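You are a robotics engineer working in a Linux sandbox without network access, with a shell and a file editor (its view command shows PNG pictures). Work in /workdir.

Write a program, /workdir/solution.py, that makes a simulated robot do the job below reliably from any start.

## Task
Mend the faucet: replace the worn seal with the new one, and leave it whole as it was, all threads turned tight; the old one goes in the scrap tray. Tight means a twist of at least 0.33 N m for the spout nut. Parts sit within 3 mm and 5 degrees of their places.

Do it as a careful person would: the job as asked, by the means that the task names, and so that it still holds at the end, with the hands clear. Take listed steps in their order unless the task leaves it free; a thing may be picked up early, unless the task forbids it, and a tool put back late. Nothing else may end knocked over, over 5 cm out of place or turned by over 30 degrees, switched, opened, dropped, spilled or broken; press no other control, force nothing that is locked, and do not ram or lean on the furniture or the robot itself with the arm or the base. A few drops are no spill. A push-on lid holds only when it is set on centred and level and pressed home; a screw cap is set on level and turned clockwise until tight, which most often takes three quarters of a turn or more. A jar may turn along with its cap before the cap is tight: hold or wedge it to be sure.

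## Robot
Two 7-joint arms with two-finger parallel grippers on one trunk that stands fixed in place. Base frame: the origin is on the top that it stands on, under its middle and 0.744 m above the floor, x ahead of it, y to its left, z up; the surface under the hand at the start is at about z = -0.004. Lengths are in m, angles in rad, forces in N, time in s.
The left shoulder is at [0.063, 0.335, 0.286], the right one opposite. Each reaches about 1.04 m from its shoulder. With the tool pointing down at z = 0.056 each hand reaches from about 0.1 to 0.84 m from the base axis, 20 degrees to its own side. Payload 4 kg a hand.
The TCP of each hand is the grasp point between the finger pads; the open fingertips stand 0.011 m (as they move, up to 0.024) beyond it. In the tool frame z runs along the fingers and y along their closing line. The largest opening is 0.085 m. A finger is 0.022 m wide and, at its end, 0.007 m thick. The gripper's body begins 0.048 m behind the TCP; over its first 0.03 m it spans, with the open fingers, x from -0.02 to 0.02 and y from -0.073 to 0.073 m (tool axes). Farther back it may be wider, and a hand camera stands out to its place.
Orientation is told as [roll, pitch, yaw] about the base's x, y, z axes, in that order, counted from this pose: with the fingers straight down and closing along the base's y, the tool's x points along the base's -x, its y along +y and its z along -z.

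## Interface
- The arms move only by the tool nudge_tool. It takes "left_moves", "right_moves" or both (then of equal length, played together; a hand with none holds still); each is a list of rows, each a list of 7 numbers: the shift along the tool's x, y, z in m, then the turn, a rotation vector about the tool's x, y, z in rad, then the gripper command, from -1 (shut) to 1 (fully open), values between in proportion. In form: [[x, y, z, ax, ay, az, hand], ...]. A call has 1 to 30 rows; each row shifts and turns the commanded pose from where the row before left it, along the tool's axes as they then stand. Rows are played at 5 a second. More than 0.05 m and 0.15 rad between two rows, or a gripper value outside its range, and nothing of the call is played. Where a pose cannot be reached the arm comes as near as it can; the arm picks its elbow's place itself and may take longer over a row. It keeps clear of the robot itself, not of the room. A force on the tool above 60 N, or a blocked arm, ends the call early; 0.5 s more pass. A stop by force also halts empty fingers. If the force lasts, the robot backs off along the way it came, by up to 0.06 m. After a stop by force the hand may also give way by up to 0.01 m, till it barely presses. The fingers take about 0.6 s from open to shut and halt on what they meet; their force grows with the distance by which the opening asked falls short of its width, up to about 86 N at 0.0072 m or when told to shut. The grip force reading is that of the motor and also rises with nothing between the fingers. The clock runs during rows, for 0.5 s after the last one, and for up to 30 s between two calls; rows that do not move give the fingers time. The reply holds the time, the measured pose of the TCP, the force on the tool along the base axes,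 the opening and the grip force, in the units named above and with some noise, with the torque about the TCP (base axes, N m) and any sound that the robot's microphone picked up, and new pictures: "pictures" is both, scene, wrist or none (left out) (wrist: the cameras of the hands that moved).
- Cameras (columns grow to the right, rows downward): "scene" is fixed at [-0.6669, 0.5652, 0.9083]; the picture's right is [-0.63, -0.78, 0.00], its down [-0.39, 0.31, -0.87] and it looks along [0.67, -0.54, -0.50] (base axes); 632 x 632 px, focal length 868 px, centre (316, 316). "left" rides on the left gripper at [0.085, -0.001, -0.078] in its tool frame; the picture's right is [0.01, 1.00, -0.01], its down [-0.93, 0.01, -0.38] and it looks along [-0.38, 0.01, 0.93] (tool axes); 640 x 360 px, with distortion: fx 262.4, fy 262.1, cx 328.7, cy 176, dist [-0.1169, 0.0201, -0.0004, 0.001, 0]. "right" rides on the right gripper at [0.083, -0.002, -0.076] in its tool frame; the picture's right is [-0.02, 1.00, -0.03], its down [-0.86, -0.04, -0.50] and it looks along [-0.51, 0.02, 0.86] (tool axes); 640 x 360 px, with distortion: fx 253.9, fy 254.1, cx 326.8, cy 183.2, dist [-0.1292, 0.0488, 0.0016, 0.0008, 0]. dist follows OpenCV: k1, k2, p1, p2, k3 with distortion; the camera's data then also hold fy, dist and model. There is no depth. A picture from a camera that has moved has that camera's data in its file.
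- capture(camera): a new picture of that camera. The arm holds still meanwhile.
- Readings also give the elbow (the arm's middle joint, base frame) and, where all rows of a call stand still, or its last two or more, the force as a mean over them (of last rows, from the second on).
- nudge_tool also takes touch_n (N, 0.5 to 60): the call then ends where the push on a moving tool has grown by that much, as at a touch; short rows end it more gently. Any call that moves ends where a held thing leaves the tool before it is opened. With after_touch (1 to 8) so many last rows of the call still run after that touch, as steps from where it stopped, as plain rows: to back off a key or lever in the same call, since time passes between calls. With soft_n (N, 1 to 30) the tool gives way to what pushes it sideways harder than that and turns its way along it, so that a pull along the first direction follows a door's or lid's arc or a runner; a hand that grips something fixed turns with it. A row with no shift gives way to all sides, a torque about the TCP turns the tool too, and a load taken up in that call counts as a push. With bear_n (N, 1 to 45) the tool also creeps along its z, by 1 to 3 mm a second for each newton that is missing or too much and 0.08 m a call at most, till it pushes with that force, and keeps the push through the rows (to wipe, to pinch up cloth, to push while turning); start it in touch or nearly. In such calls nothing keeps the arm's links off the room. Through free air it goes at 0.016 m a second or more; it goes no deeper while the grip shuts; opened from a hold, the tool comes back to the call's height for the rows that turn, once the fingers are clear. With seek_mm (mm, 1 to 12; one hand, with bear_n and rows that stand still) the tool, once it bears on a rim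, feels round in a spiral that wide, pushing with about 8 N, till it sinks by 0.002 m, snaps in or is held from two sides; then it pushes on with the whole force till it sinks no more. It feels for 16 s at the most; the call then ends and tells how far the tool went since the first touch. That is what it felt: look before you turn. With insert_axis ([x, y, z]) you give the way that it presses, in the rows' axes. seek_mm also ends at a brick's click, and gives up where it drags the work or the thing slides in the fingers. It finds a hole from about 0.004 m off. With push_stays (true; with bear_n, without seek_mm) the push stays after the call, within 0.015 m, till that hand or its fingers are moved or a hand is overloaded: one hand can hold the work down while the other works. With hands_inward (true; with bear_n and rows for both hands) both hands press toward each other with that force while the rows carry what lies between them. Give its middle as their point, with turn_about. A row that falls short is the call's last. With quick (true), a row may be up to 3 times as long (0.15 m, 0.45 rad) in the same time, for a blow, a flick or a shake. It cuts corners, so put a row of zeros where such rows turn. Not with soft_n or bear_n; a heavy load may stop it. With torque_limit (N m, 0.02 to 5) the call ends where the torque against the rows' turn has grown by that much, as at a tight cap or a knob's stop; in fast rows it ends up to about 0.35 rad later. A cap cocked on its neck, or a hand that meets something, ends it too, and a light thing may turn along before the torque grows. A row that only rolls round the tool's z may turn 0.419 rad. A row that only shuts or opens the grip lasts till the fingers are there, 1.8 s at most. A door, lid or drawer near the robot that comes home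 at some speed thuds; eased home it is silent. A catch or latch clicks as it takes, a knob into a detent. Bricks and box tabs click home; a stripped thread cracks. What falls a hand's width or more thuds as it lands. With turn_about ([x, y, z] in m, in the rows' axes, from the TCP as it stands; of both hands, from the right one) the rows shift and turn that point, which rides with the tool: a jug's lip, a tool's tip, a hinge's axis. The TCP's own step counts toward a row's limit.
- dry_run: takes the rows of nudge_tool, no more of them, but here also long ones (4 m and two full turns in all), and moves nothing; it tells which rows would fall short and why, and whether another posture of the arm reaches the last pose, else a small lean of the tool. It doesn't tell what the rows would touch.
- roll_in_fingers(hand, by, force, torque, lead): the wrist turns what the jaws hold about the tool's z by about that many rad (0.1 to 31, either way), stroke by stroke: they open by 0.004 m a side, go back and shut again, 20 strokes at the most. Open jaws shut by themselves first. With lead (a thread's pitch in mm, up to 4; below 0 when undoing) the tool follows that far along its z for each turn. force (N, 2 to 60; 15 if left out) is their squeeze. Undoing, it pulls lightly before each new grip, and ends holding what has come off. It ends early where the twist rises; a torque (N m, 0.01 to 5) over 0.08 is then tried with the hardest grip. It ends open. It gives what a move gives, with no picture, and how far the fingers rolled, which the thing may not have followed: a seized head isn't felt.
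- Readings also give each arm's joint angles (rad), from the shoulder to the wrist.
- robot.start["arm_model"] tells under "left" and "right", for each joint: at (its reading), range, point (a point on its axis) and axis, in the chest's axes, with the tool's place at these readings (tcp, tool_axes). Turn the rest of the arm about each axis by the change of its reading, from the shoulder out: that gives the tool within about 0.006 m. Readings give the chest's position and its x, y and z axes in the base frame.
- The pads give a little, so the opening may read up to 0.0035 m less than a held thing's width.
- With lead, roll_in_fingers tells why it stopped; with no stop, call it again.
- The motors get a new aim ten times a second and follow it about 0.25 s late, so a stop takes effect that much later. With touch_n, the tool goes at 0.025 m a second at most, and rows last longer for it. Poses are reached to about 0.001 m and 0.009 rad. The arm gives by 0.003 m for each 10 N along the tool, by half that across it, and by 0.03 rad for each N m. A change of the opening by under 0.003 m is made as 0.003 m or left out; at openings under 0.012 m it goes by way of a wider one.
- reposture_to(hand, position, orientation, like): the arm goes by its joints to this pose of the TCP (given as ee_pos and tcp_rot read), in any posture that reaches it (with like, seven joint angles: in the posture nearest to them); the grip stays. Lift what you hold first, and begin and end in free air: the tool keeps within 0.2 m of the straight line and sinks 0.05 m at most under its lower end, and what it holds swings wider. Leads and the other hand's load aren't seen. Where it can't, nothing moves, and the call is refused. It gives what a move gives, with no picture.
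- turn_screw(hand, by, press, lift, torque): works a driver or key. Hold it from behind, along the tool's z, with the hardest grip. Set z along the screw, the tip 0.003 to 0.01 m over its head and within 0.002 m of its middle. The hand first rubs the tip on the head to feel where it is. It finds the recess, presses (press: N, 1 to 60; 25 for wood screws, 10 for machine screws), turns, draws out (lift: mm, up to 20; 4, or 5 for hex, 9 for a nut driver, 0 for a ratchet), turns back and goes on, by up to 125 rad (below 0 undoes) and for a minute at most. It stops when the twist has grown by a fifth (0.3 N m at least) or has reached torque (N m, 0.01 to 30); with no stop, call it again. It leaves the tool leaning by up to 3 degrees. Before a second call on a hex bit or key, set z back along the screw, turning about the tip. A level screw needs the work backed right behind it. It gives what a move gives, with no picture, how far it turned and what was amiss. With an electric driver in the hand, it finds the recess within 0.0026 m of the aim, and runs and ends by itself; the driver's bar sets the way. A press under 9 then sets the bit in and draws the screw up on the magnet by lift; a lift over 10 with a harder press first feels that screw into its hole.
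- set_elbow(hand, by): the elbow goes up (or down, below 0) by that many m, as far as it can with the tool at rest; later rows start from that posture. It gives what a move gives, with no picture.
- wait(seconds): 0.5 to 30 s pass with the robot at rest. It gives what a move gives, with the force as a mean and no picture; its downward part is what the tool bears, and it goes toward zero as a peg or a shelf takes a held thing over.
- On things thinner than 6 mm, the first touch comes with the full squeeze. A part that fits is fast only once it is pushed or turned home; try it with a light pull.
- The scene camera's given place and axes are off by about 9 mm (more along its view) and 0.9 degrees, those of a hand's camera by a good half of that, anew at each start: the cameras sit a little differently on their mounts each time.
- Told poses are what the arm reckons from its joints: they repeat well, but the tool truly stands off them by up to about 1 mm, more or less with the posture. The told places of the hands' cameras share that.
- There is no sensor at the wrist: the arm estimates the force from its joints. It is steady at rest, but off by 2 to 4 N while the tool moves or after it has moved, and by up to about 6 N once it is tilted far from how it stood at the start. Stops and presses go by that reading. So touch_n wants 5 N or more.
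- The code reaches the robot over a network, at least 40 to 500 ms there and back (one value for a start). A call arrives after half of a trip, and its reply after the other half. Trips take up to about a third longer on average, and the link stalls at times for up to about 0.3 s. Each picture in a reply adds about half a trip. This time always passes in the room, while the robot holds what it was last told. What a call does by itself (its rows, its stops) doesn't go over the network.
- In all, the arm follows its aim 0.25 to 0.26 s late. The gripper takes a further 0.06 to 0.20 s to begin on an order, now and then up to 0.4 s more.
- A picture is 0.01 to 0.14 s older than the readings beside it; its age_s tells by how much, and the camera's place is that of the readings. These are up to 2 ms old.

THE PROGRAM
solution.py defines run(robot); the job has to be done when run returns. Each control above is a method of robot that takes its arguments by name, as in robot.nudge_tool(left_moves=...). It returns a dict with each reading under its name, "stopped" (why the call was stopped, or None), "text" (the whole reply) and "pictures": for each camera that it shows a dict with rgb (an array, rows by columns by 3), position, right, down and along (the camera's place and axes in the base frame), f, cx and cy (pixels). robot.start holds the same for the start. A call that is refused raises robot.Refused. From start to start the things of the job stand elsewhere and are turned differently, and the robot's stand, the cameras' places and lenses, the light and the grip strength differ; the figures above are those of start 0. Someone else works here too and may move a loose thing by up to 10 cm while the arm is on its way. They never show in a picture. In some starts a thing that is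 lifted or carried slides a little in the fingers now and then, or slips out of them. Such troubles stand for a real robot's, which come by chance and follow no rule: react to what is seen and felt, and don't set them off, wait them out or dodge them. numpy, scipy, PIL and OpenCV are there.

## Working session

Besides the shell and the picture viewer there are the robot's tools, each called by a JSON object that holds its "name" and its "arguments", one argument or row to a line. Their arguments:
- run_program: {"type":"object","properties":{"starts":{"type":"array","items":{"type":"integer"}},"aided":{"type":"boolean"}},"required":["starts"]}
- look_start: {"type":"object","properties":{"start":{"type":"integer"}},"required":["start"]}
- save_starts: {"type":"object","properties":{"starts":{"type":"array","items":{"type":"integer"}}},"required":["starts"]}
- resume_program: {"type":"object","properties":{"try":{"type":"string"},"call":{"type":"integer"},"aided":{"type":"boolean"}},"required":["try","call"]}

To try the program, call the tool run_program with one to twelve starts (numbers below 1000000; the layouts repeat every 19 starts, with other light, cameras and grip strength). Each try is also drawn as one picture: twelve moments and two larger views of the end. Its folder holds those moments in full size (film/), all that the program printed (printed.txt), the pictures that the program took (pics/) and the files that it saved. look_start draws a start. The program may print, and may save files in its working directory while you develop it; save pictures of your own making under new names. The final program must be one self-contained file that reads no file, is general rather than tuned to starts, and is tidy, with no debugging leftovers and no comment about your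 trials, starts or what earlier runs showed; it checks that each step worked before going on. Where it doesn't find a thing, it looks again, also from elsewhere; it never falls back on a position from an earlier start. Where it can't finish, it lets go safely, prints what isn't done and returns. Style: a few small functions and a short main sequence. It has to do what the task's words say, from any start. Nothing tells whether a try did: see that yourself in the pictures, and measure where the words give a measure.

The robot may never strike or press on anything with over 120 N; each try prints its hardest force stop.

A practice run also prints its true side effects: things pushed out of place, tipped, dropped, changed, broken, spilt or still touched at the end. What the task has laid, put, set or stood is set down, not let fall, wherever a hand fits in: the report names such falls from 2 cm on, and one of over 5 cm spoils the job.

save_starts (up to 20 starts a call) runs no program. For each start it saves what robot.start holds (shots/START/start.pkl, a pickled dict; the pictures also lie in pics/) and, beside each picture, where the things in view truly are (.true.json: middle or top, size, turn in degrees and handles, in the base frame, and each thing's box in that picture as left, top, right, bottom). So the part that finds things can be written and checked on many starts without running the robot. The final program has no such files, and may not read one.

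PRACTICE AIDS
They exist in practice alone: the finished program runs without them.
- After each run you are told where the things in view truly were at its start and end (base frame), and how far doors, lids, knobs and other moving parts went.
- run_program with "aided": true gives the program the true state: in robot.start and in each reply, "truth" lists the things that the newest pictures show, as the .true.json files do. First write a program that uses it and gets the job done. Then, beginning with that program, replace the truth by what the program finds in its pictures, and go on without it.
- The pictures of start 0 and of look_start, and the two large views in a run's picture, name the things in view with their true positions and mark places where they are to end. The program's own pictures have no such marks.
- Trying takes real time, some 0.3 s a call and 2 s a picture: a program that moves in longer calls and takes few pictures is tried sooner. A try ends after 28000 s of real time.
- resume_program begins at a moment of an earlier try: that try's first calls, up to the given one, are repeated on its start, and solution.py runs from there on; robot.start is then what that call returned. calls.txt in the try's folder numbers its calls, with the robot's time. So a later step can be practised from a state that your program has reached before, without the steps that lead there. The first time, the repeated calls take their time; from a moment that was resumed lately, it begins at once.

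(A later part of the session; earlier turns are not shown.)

View /workdir/v/m_scene_6.png

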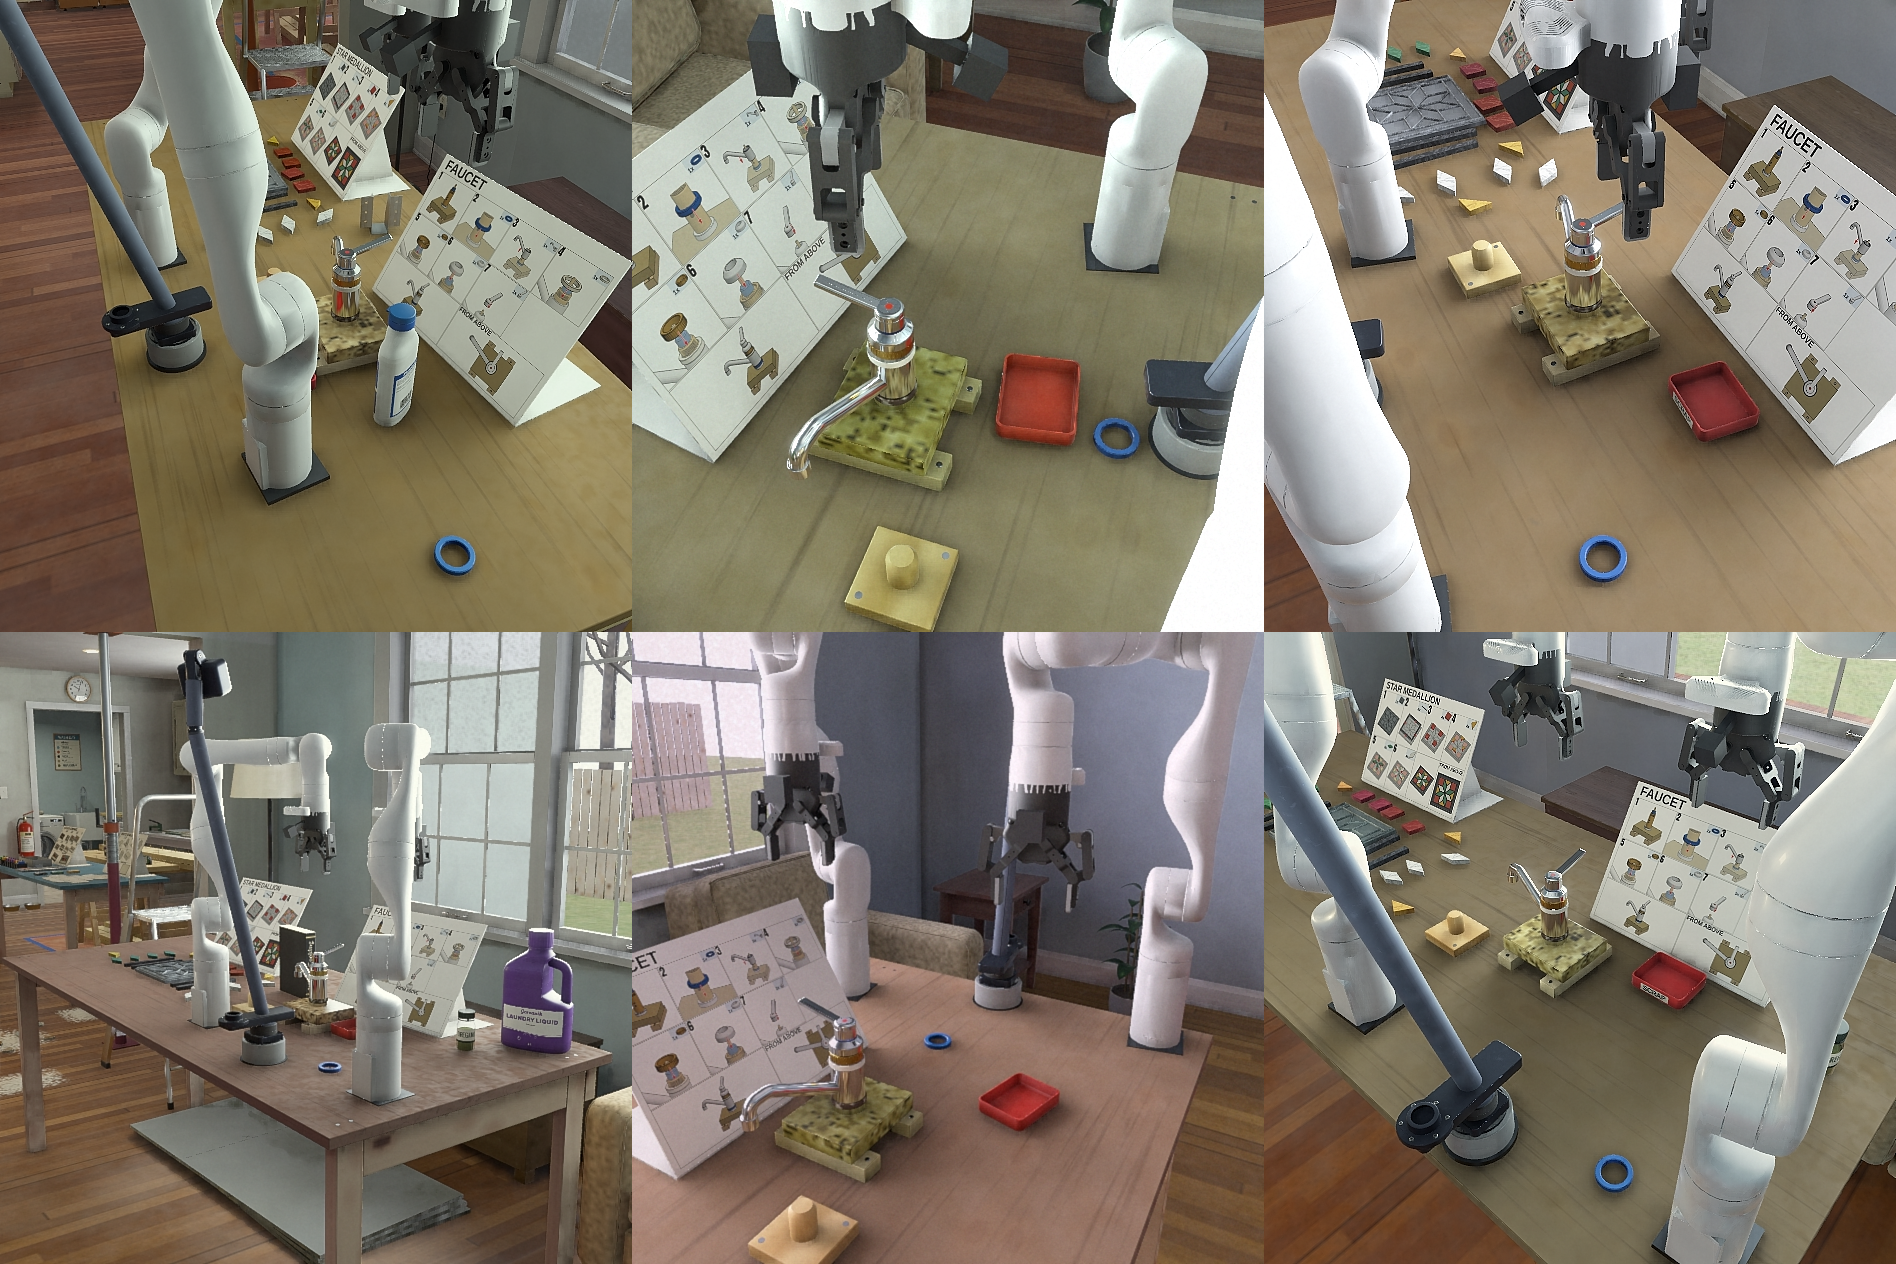

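View /workdir/v/m_scene_12.png

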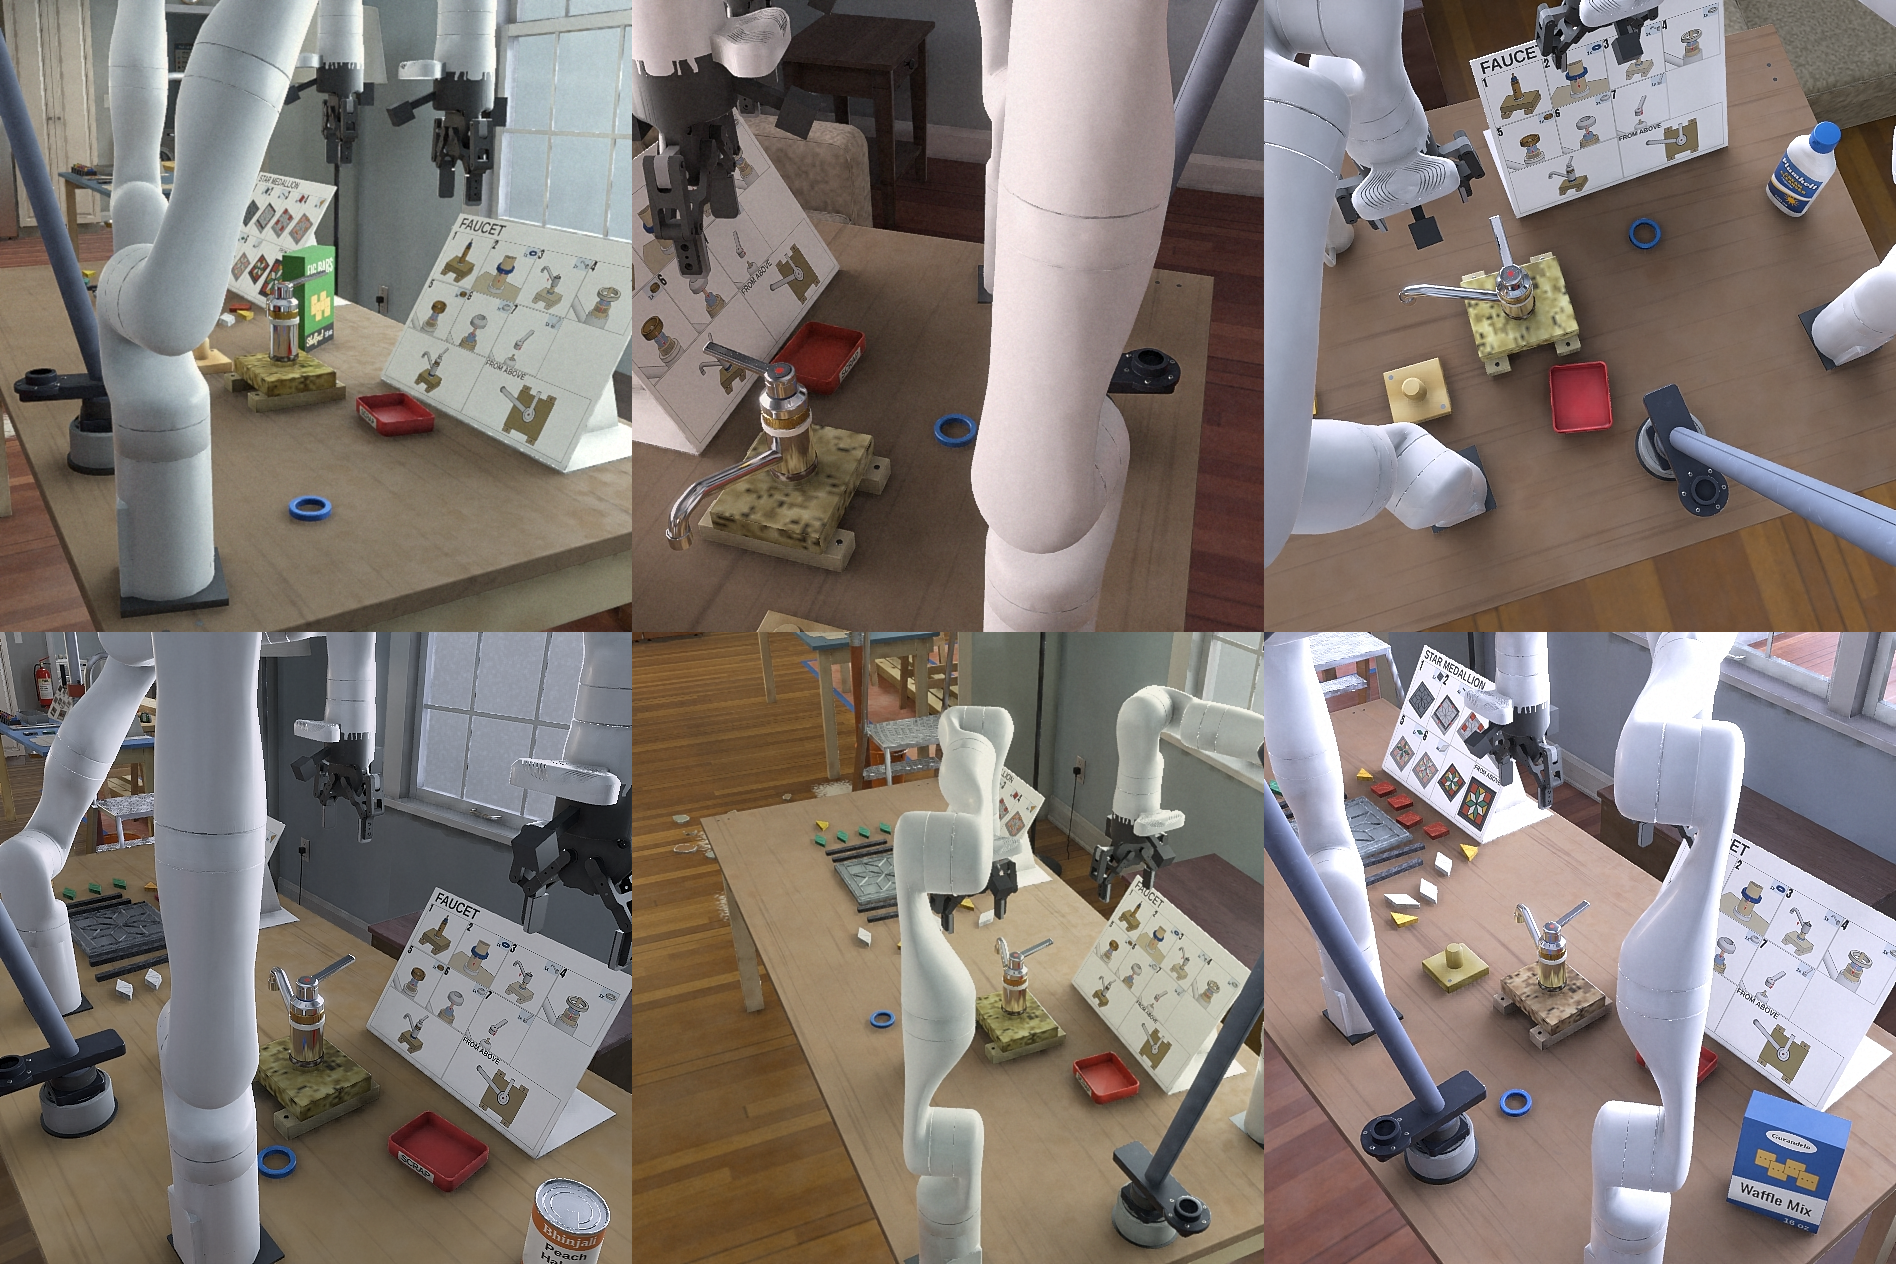

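```bash
mkdir -p /workdir/dev; cd /workdir; cat > dev/lib0.py <<'EOF'
import numpy as np, cv2, pickle, time
from scipy.spatial.transform import Rotation as Rot
np.set_printoptions(precision=4, suppress=True, linewidth=200)
R0 = np.diag([-1., 1., -1.])
UP = np.array([0, 0, 1.])
def rz(a): return Rot.from_rotvec([0, 0, a]).as_matrix()
def ry(a): return Rot.from_rotvec([0, a, 0]).as_matrix()
def rx(a): return Rot.from_rotvec([a, 0, 0]).as_matrix()
def down(yaw, pitch=0.): return rz(yaw) @ ry(pitch) @ R0
rad = np.radians

class Arm:
    def __init__(s, robot, name, shared):
        s.robot, s.name, s.sh = robot, name, shared
        shared.setdefault('r', robot.start)
        s.grip = 1.0 if s.gap > 0.083 else (-1.0 if robot.start[name+'_finger_force'] > 15 else s.gap/0.0425-1)
    @property
    def r(s): return s.sh['r']
    @property
    def p(s): return np.array(s.r[s.name + '_ee_pos'])
    @property
    def R(s): return Rot.from_euler('xyz', s.r[s.name + '_tcp_rot']).as_matrix() @ R0
    @property
    def gap(s): return s.r[s.name + '_finger_gap']
    @property
    def F(s): return np.array(s.r[s.name + '_force'])
    def show(s, tag=''):
        r = s.r; n = s.name
        print(f"[{tag}] t={r['t']} {n} p={r[n+'_ee_pos']} rot={r[n+'_tcp_rot']} F={r[n+'_force']} T={r[n+'_ft_torque']} gap={r[n+'_finger_gap']} ff={r[n+'_finger_force']} stop={r['stopped']}", {k: v for k, v in r.items() if not k.startswith(('left', 'right', 'chest')) and k not in ('t', 'text', 'stopped', 'pictures', 'truth', 'arm_model')})
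    def rows(s, rows, **kw):
        for i in range(0, len(rows), 30):
            s.sh['r'] = s.robot.nudge_tool(**{s.name + '_moves': [list(map(float, x)) for x in rows[i:i + 30]]}, **kw)
            if s.r['stopped']: break
        return s.r
    def plan(s, way, step=0.045, turn=0.14):
        p, R = s.p, s.R
        rows = []
        for q, Q in way:
            Q = R if Q is None else Q
            q = np.array(q, float)
            w = Rot.from_matrix(R.T @ Q).as_rotvec()
            n = max(1, int(np.ceil(max(np.linalg.norm(q - p) / step, np.linalg.norm(w) / turn))))
            d = (q - p) / n
            for i in range(n):
                rows.append([*(R.T @ d), *(w / n), s.grip])
                R = R @ Rot.from_rotvec(w / n).as_matrix()
            p = q
        return rows
    def go(s, q, Q=None, step=0.045, turn=0.14, **kw):
        return s.rows(s.plan([(q, Q)], step, turn), **kw)
    def path(s, way, step=0.045, turn=0.14, **kw):
        return s.rows(s.plan(way, step, turn), **kw)
    def jaws(s, gap, n=1):
        s.grip = float(np.clip(gap / 0.0425 - 1, -1, 1))
        return s.rows([[0] * 6 + [s.grip]] * n)
    def call(s, f, **kw):
        s.sh['r'] = getattr(s.robot, f)(**kw)
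        return s.r
    def pic(s, tag=None, cam=None):
        r = s.robot.capture(camera=cam or s.name)
        pic = r['pictures'][cam or s.name]
        if tag:
            pickle.dump(dict(pic=pic, p=s.p, R=s.R, truth=r.get('truth'), gap=s.gap), open(f'{tag}.pkl', 'wb'))
        s.sh['truth'] = r.get('truth')
        return pic
def truth(r): return {t['name']: t for t in (r.get('truth') or [])}
EOF
cat > dev/e1.py <<'EOF'
def run(robot):
    sh = {}
    L, Rr = Arm(robot, 'left', sh), Arm(robot, 'right', sh)
    T = truth(robot.start); print(T)
    pic = robot.start['pictures']['left']
    cp = L.R.T @ (pic['position'] - L.p); ca = L.R.T @ pic['along']
    Rr.go([0.25, -0.45, 0.45]); Rr.show('park')
    c = np.array(T['worn seal']['centre'])
    # leaflet
    yaw = rad(13)
    for k, (dy, z) in enumerate(((0.1, 0.34), (-0.1, 0.34))):
        R = down(yaw, rad(-25))
        cam = np.array([0.67, -0.024, 0]) + rz(yaw) @ [-0.17, dy, z]
        L.go(cam - R @ cp + [0,0,0.02], R); L.show('leaf'); L.pic(f'leaf{k}')
    r = robot.capture(camera='left'); print(r.keys()); print(r['text'])
    # faucet from several sides
    for k, (yaw, pitch, d) in enumerate(((0, 22, 0.25), (0, -25, 0.2), (-40, -50, 0.2), (0, -50, 0.19))):
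        R = down(rad(yaw), rad(pitch))
        cam = c + [0, 0, 0.08] - d * (R @ ca)
        L.path([([*(cam - R @ cp)[:2], max(L.p[2], 0.3)], R), (cam - R @ cp, R)]); L.show('f'); print(cam - R @ cp); L.pic(f'f{k}')
    print(L.r['text'])
EOF
cat dev/lib0.py dev/e1.py > solution.py
```

```text
(no output)
```

{"name": "run_program", "arguments": {
  "starts": [0],
  "aided": true
}}

```text
start 0: the program ran to its end; ended at 17 s after 14 calls; force stops 0; side effects: none; picture: runs/002_start0/film.png
truly, at the start (base frame, m): new seal middle [0.112, -0.19, 0.001], turned 76.0 degrees; spout middle [0.378, 0.083, 0.109], turned 85.0 degrees; slip ring middle [0.371, 0.01, 0.13], turned -80.0 degrees; spout nut middle [0.371, 0.01, 0.142], turned -80.0 degrees; trim dome middle [0.371, 0.01, 0.159], turned -80.0 degrees; faucet lever middle [0.404, 0.016, 0.191], turned -80.0 degrees; worn seal middle [0.371, 0.01, 0.065], turned -80.0 degrees; scrap tray top [0.465, -0.177, -0.001], turned -86.0 degrees; leaflet middle [0.67, -0.024, 0.135], turned -77.0 degrees
truly, at the end (base frame, m): new seal middle [0.112, -0.19, 0.001], turned 76.0 degrees; spout middle [0.378, 0.083, 0.109], turned 85.0 degrees; slip ring middle [0.371, 0.01, 0.13], turned -80.0 degrees; spout nut middle [0.371, 0.01, 0.142], turned -80.0 degrees; trim dome middle [0.371, 0.01, 0.159], turned -80.0 degrees; faucet lever middle [0.404, 0.016, 0.191], turned -80.0 degrees; worn seal middle [0.371, 0.01, 0.065], turned -80.0 degrees; scrap tray top [0.465, -0.177, -0.001], turned -86.0 degrees; scrap tray middle [0.465, -0.177, 0.008], turned -86.0 degrees; yellow triangle tile middle [0.256, 0.309, 0.002], turned 90.0 degrees; leaflet middle [0.67, -0.024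, 0.135], turned -77.0 degrees
ucet lever': {'name': 'faucet lever', 'centre': [0.404, 0.016, 0.191], 'size': [0.032, 0.099, 0.041], 'yaw': -80.0, 'tilt': 0, 'foot_top_z': [0.171, 0.212]}, 'worn seal': {'name': 'worn seal', 'centre': [0.371, 0.01, 0.065], 'size': [0.054, 0.054, 0.01], 'yaw': -80.0, 'tilt': 0, 'foot_top_z': [0.06, 0.07]}, 'scrap tray': {'name': 'scrap tray', 'top': [0.465, -0.177, -0.001], 'size': [0.1, 0.083], 'yaw': -86.0}, 'leaflet': {'name': 'leaflet', 'centre': [0.67, -0.024, 0.135], 'size': [0.442, 0.203, 0.279], 'yaw': -77.0, 'tilt': 0, 'foot_top_z': [-0.004, 0.275]}}
[park] t=1.9 right p=[0.2494, -0.4505, 0.4494] rot=[0.003, -0.002, -0.002] F=[0.3, 1.2, 0.8] T=[-0.09, -0.05, 0.16] gap=0.0851 ff=0.0 stop=None {}
[leaf] t=3.4 left p=[0.5891, 0.0613, 0.3258] rot=[0.0, -0.433, 0.227] F=[-1.1, -1.0, -0.9] T=[0.06, -0.19, 0.07] gap=0.0851 ff=0.1 stop=None {}
[leaf] t=5.9 left p=[0.6334, -0.1326, 0.3242] rot=[-0.003, -0.44, 0.225] F=[-0.5, -0.6, 0.7] T=[-0.12, 0.08, 0.0] gap=0.0851 ff=0.1 stop=None {}
dict_keys(['stopped', 'text', 'taken', 'truth', 'pictures'])
taken
[f] t=8.5 left p=[0.4225, 0.007, 0.2936] rot=[0.002, 0.391, 0.003] F=[-1.4, 1.2, 1.0] T=[-0.3, -0.38, 0.09] gap=0.0851 ff=0.1 stop=None {}
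[0.4221 0.0082 0.2909]
[f] t=10.7 left p=[0.3361, 0.0088, 0.2464] rot=[0.0, -0.447, 0.001] F=[-1.0, -0.4, 1.7] T=[-0.03, -0.05, -0.04] gap=0.0851 ff=0.0 stop=None {}
[0.3357 0.0089 0.2477]
[f] t=14.2 left p=[0.3134, 0.0568, 0.2789] rot=[-0.001, -0.866, -0.693] F=[0.4, -0.8, -0.2] T=[-0.18, -0.03, -0.29] gap=0.0851 ff=0.0 stop=None {}
[0.3125 0.0576 0.2231]
[f] t=17.3 left p=[0.3045, 0.0089, 0.2195] rot=[0.005, -0.874, -0.004] F=[0.2, 1.2, 1.9] T=[-0.31, 0.18, -0.19] gap=0.0851 ff=0.1 stop=None {}
[0.3051 0.009  0.22  ]
t: 17.3
left_ee_pos: [0.3045, 0.0089, 0.2195]
left_tcp_rot: [0.005, -0.874, -0.004]
left_force: [0.2, 1.2, 1.9]
left_ft_torque: [-0.31, 0.18, -0.19]
left_finger_gap: 0.0851
left_finger_force: 0.1
left_joint angles: [-0.831, -0.623, -1.967, 2.169, 0.583, 0.496, 1.356]
left_elbow: [-0.1191, 0.155, 0.624]
right_ee_pos: [0.2499, -0.4498, 0.4495]
right_tcp_rot: [0.0, 0.0, 0.0]
right_force: [0.3, 1.4, 0.7]
right_ft_torque: [-0.12, -0.07, 0.14]
right_finger_gap: 0.0851
right_finger_force: 0.0
right_joint angles: [1.33, -0.679, 0.735, 1.595, 0.49, 2.033, 2.658]
right_elbow: [0.0048, -0.5849, 0.6161]
left joints allow a turn about the tool's z of: [2.094, -2.269]
chest position: [-0.0, 0.0001, 0.2857]
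chest axes: [[1.0, 0.0, 0.0], [0.0, 1.0, 0.0], [0.0, 0.0, 1.0]]
```

```bash
cd /workdir; ls runs/002_start0 runs/002_start0/*/; cat runs/002_start0/calls.txt | cut -c1-250; cat > dev/mont.py <<'EOF'
import sys, pickle
from PIL import Image, ImageDraw
import numpy as np
def load(f):
    if f.endswith('.pkl'):
        d=pickle.load(open(f,'rb')); return Image.fromarray((d['pic'] if 'pic' in d else d)['rgb'])
    return Image.open(f).convert('RGB')
out, nc, sc = sys.argv[1], int(sys.argv[2]), float(sys.argv[3])
ims=[load(f) for f in sys.argv[4:]]
ims=[i.resize((int(i.width*sc),int(i.height*sc)),Image.LANCZOS) for i in ims]
w=max(i.width for i in ims); h=max(i.height for i in ims)
M=Image.new('RGB',(w*nc,h*((len(ims)+nc-1)//nc)))
for k,i in enumerate(ims):
    ImageDraw.Draw(i).text((2,2),sys.argv[4+k][-34:],fill=(255,255,0))
    M.paste(i,(w*(k%nc),h*(k//nc)))
M.save(out)
EOF
python3 dev/mont.py v/a.png 2 1.5 runs/002_start0/{leaf0,leaf1,f0,f1,f2,f3}.pkl
```

```text
runs/002_start0:
calls.txt
f0.pkl
f1.pkl
f2.pkl
f3.pkl
film
film.png
leaf0.pkl
leaf1.pkl
pics
printed.txt
solution.py

runs/002_start0/film/:
00_0s.png
01_0s.png
02_6s.png
03_6s.png
04_6s.png
05_6s.png
06_14s.png
07_14s.png
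08_14s.png
09_14s.png
10_17s.png
11_17s.png

runs/002_start0/pics/:
000_left.json
000_left.png
000_right.json
000_right.png
000_scene.json
000_scene.png
003_left.json
003_left.png
006_left.json
006_left.png
007_left.json
007_left.png
009_left.json
009_left.png
011_left.json
011_left.png
014_left.json
014_left.png
016_left.json
016_left.png
1 1.9 s nudge_tool
2 3.4 s nudge_tool
3 3.4 s capture
4 5.9 s nudge_tool
5 6.0 s capture
6 6.0 s capture
7 8.5 s nudge_tool
8 8.5 s capture
9 10.7 s nudge_tool
10 10.8 s capture
11 14.2 s nudge_tool
12 14.2 s capture
13 17.3 s nudge_tool
14 17.3 s capture
```

View /workdir/v/a.png

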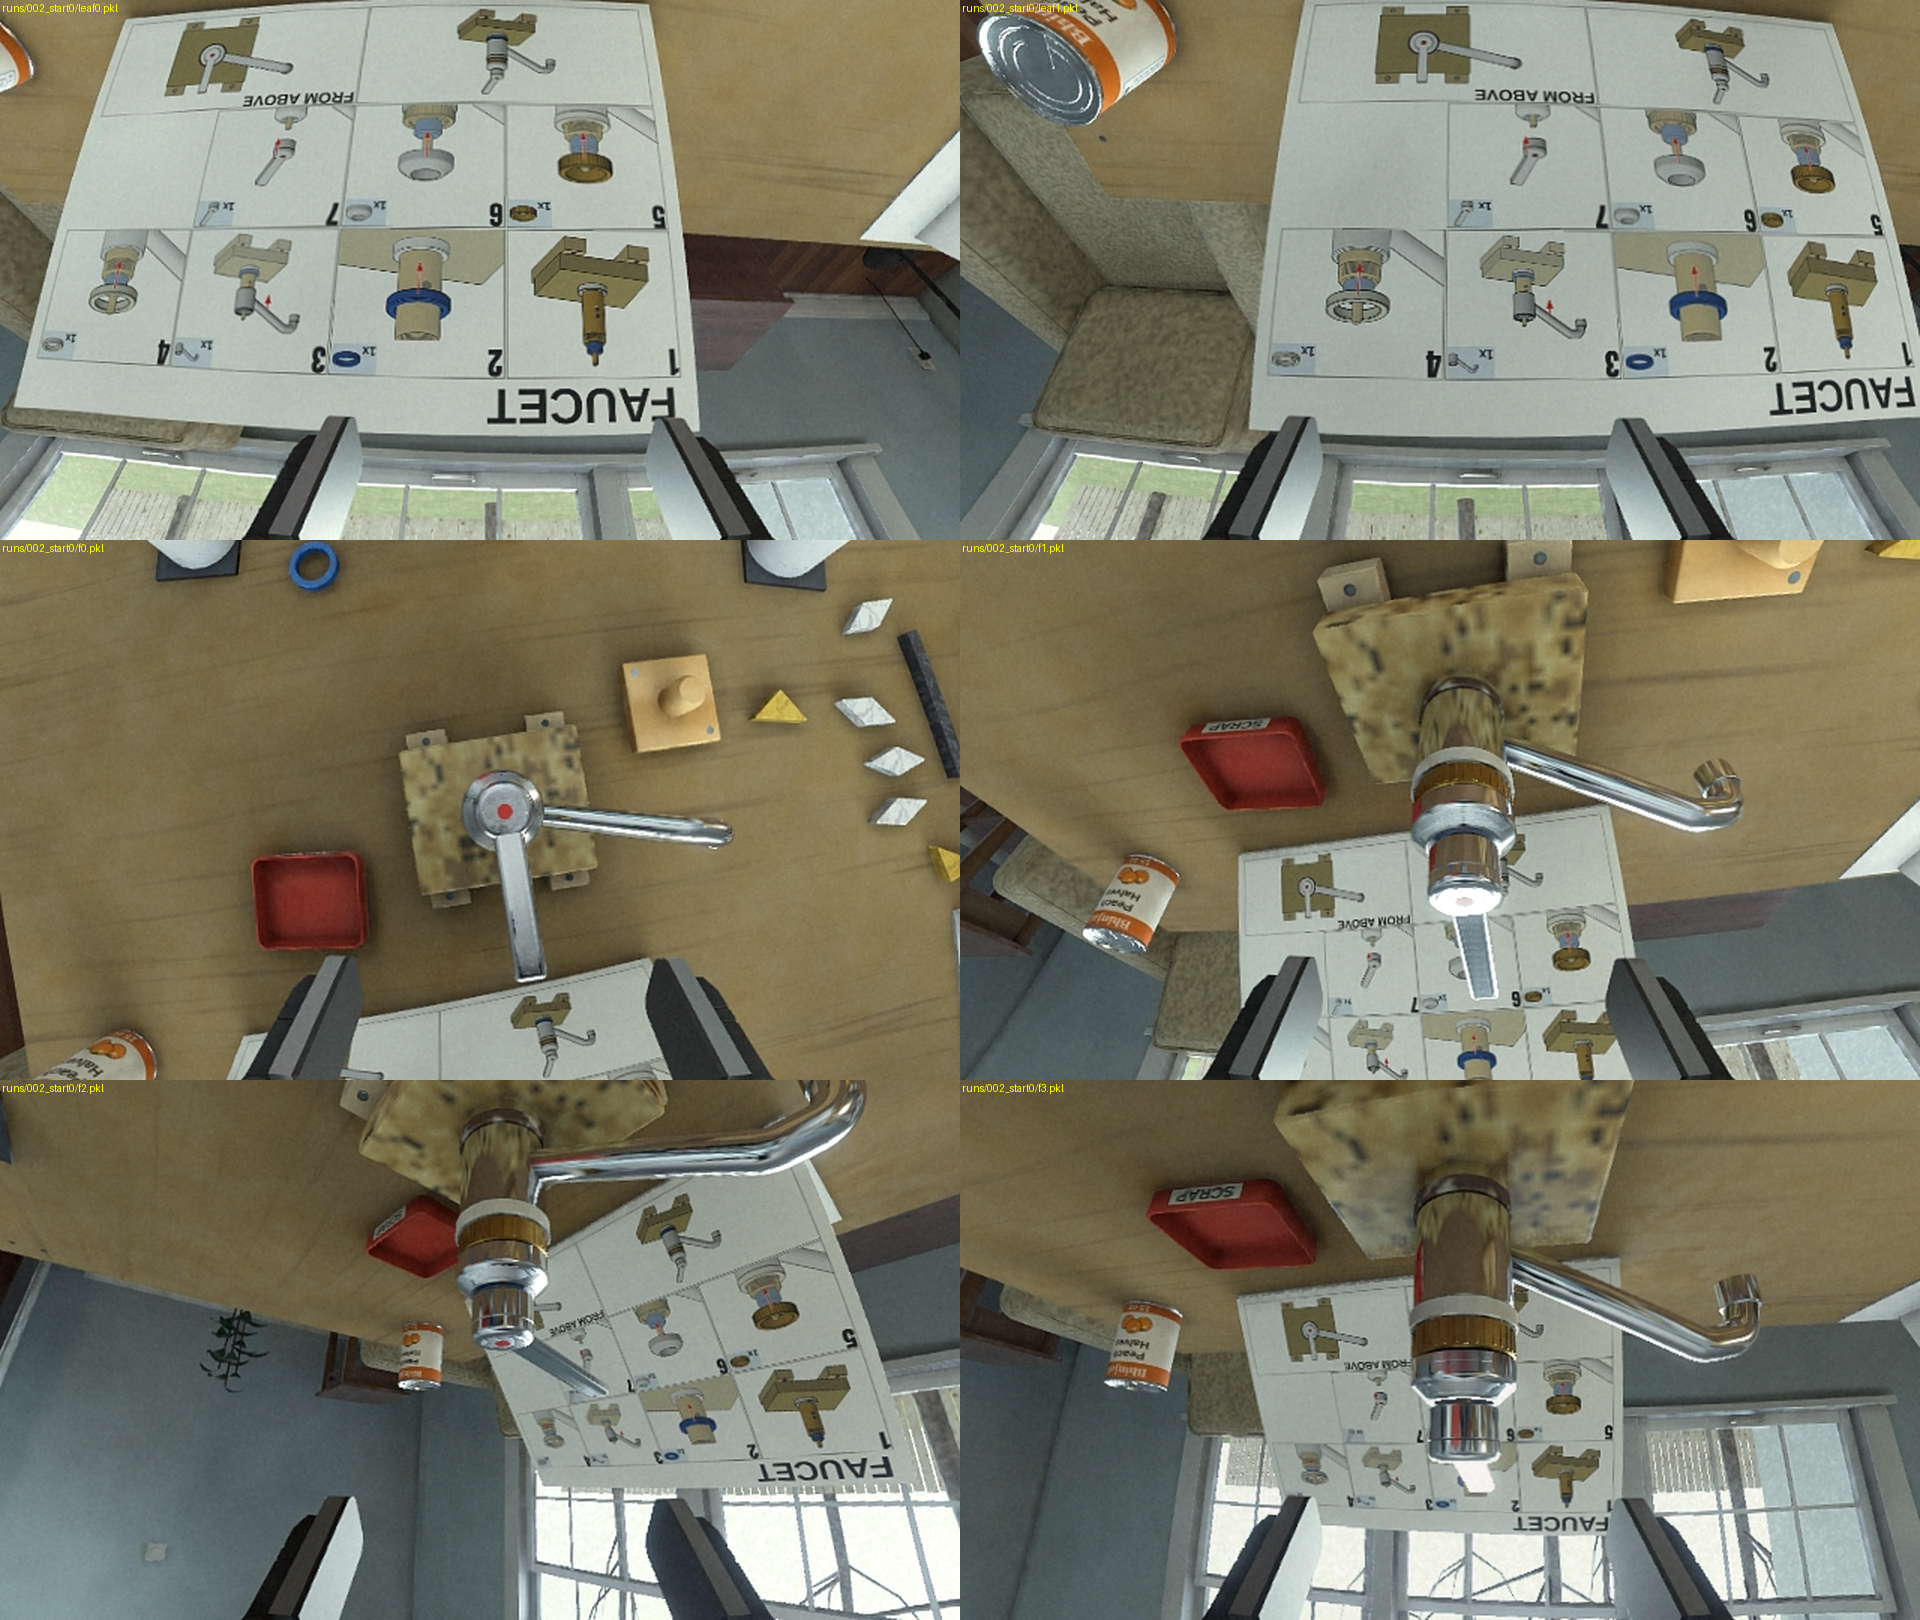

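```bash
cd /workdir; python3 -c "
import pickle
from PIL import Image
a=Image.fromarray(pickle.load(open('runs/002_start0/leaf0.pkl','rb'))['pic']['rgb']).rotate(180)
a=a.crop((170,100,630,360)).resize((460*4,260*4),Image.LANCZOS); a.save('v/a.png')
a=Image.fromarray(pickle.load(open('runs/002_start0/f3.pkl','rb'))['pic']['rgb']).rotate(180)
a=a.crop((80,60,420,340)).resize((340*4,280*4),Image.LANCZOS); a.save('v/b.png')
"; cat runs/002_start0/pics/000_left.json; python3 dev/mont.py v/c.png 2 1 runs/002_start0/pics/000_scene.png shots/0/pics/000_scene.png
```

```text
{"position": [0.3702, 0.0527, 0.4901], "right": [-0.0105, 0.9999, 0.0073], "down": [0.9284, 0.007, 0.3717], "along": [0.3716, 0.0106, -0.9284], "f": 262.4, "cx": 328.7, "cy": 176.0, "fy": 262.1, "dist": [-0.1169, 0.0201, -0.0004, 0.001, 0], "model": "radial", "age_s": 0.029}
```

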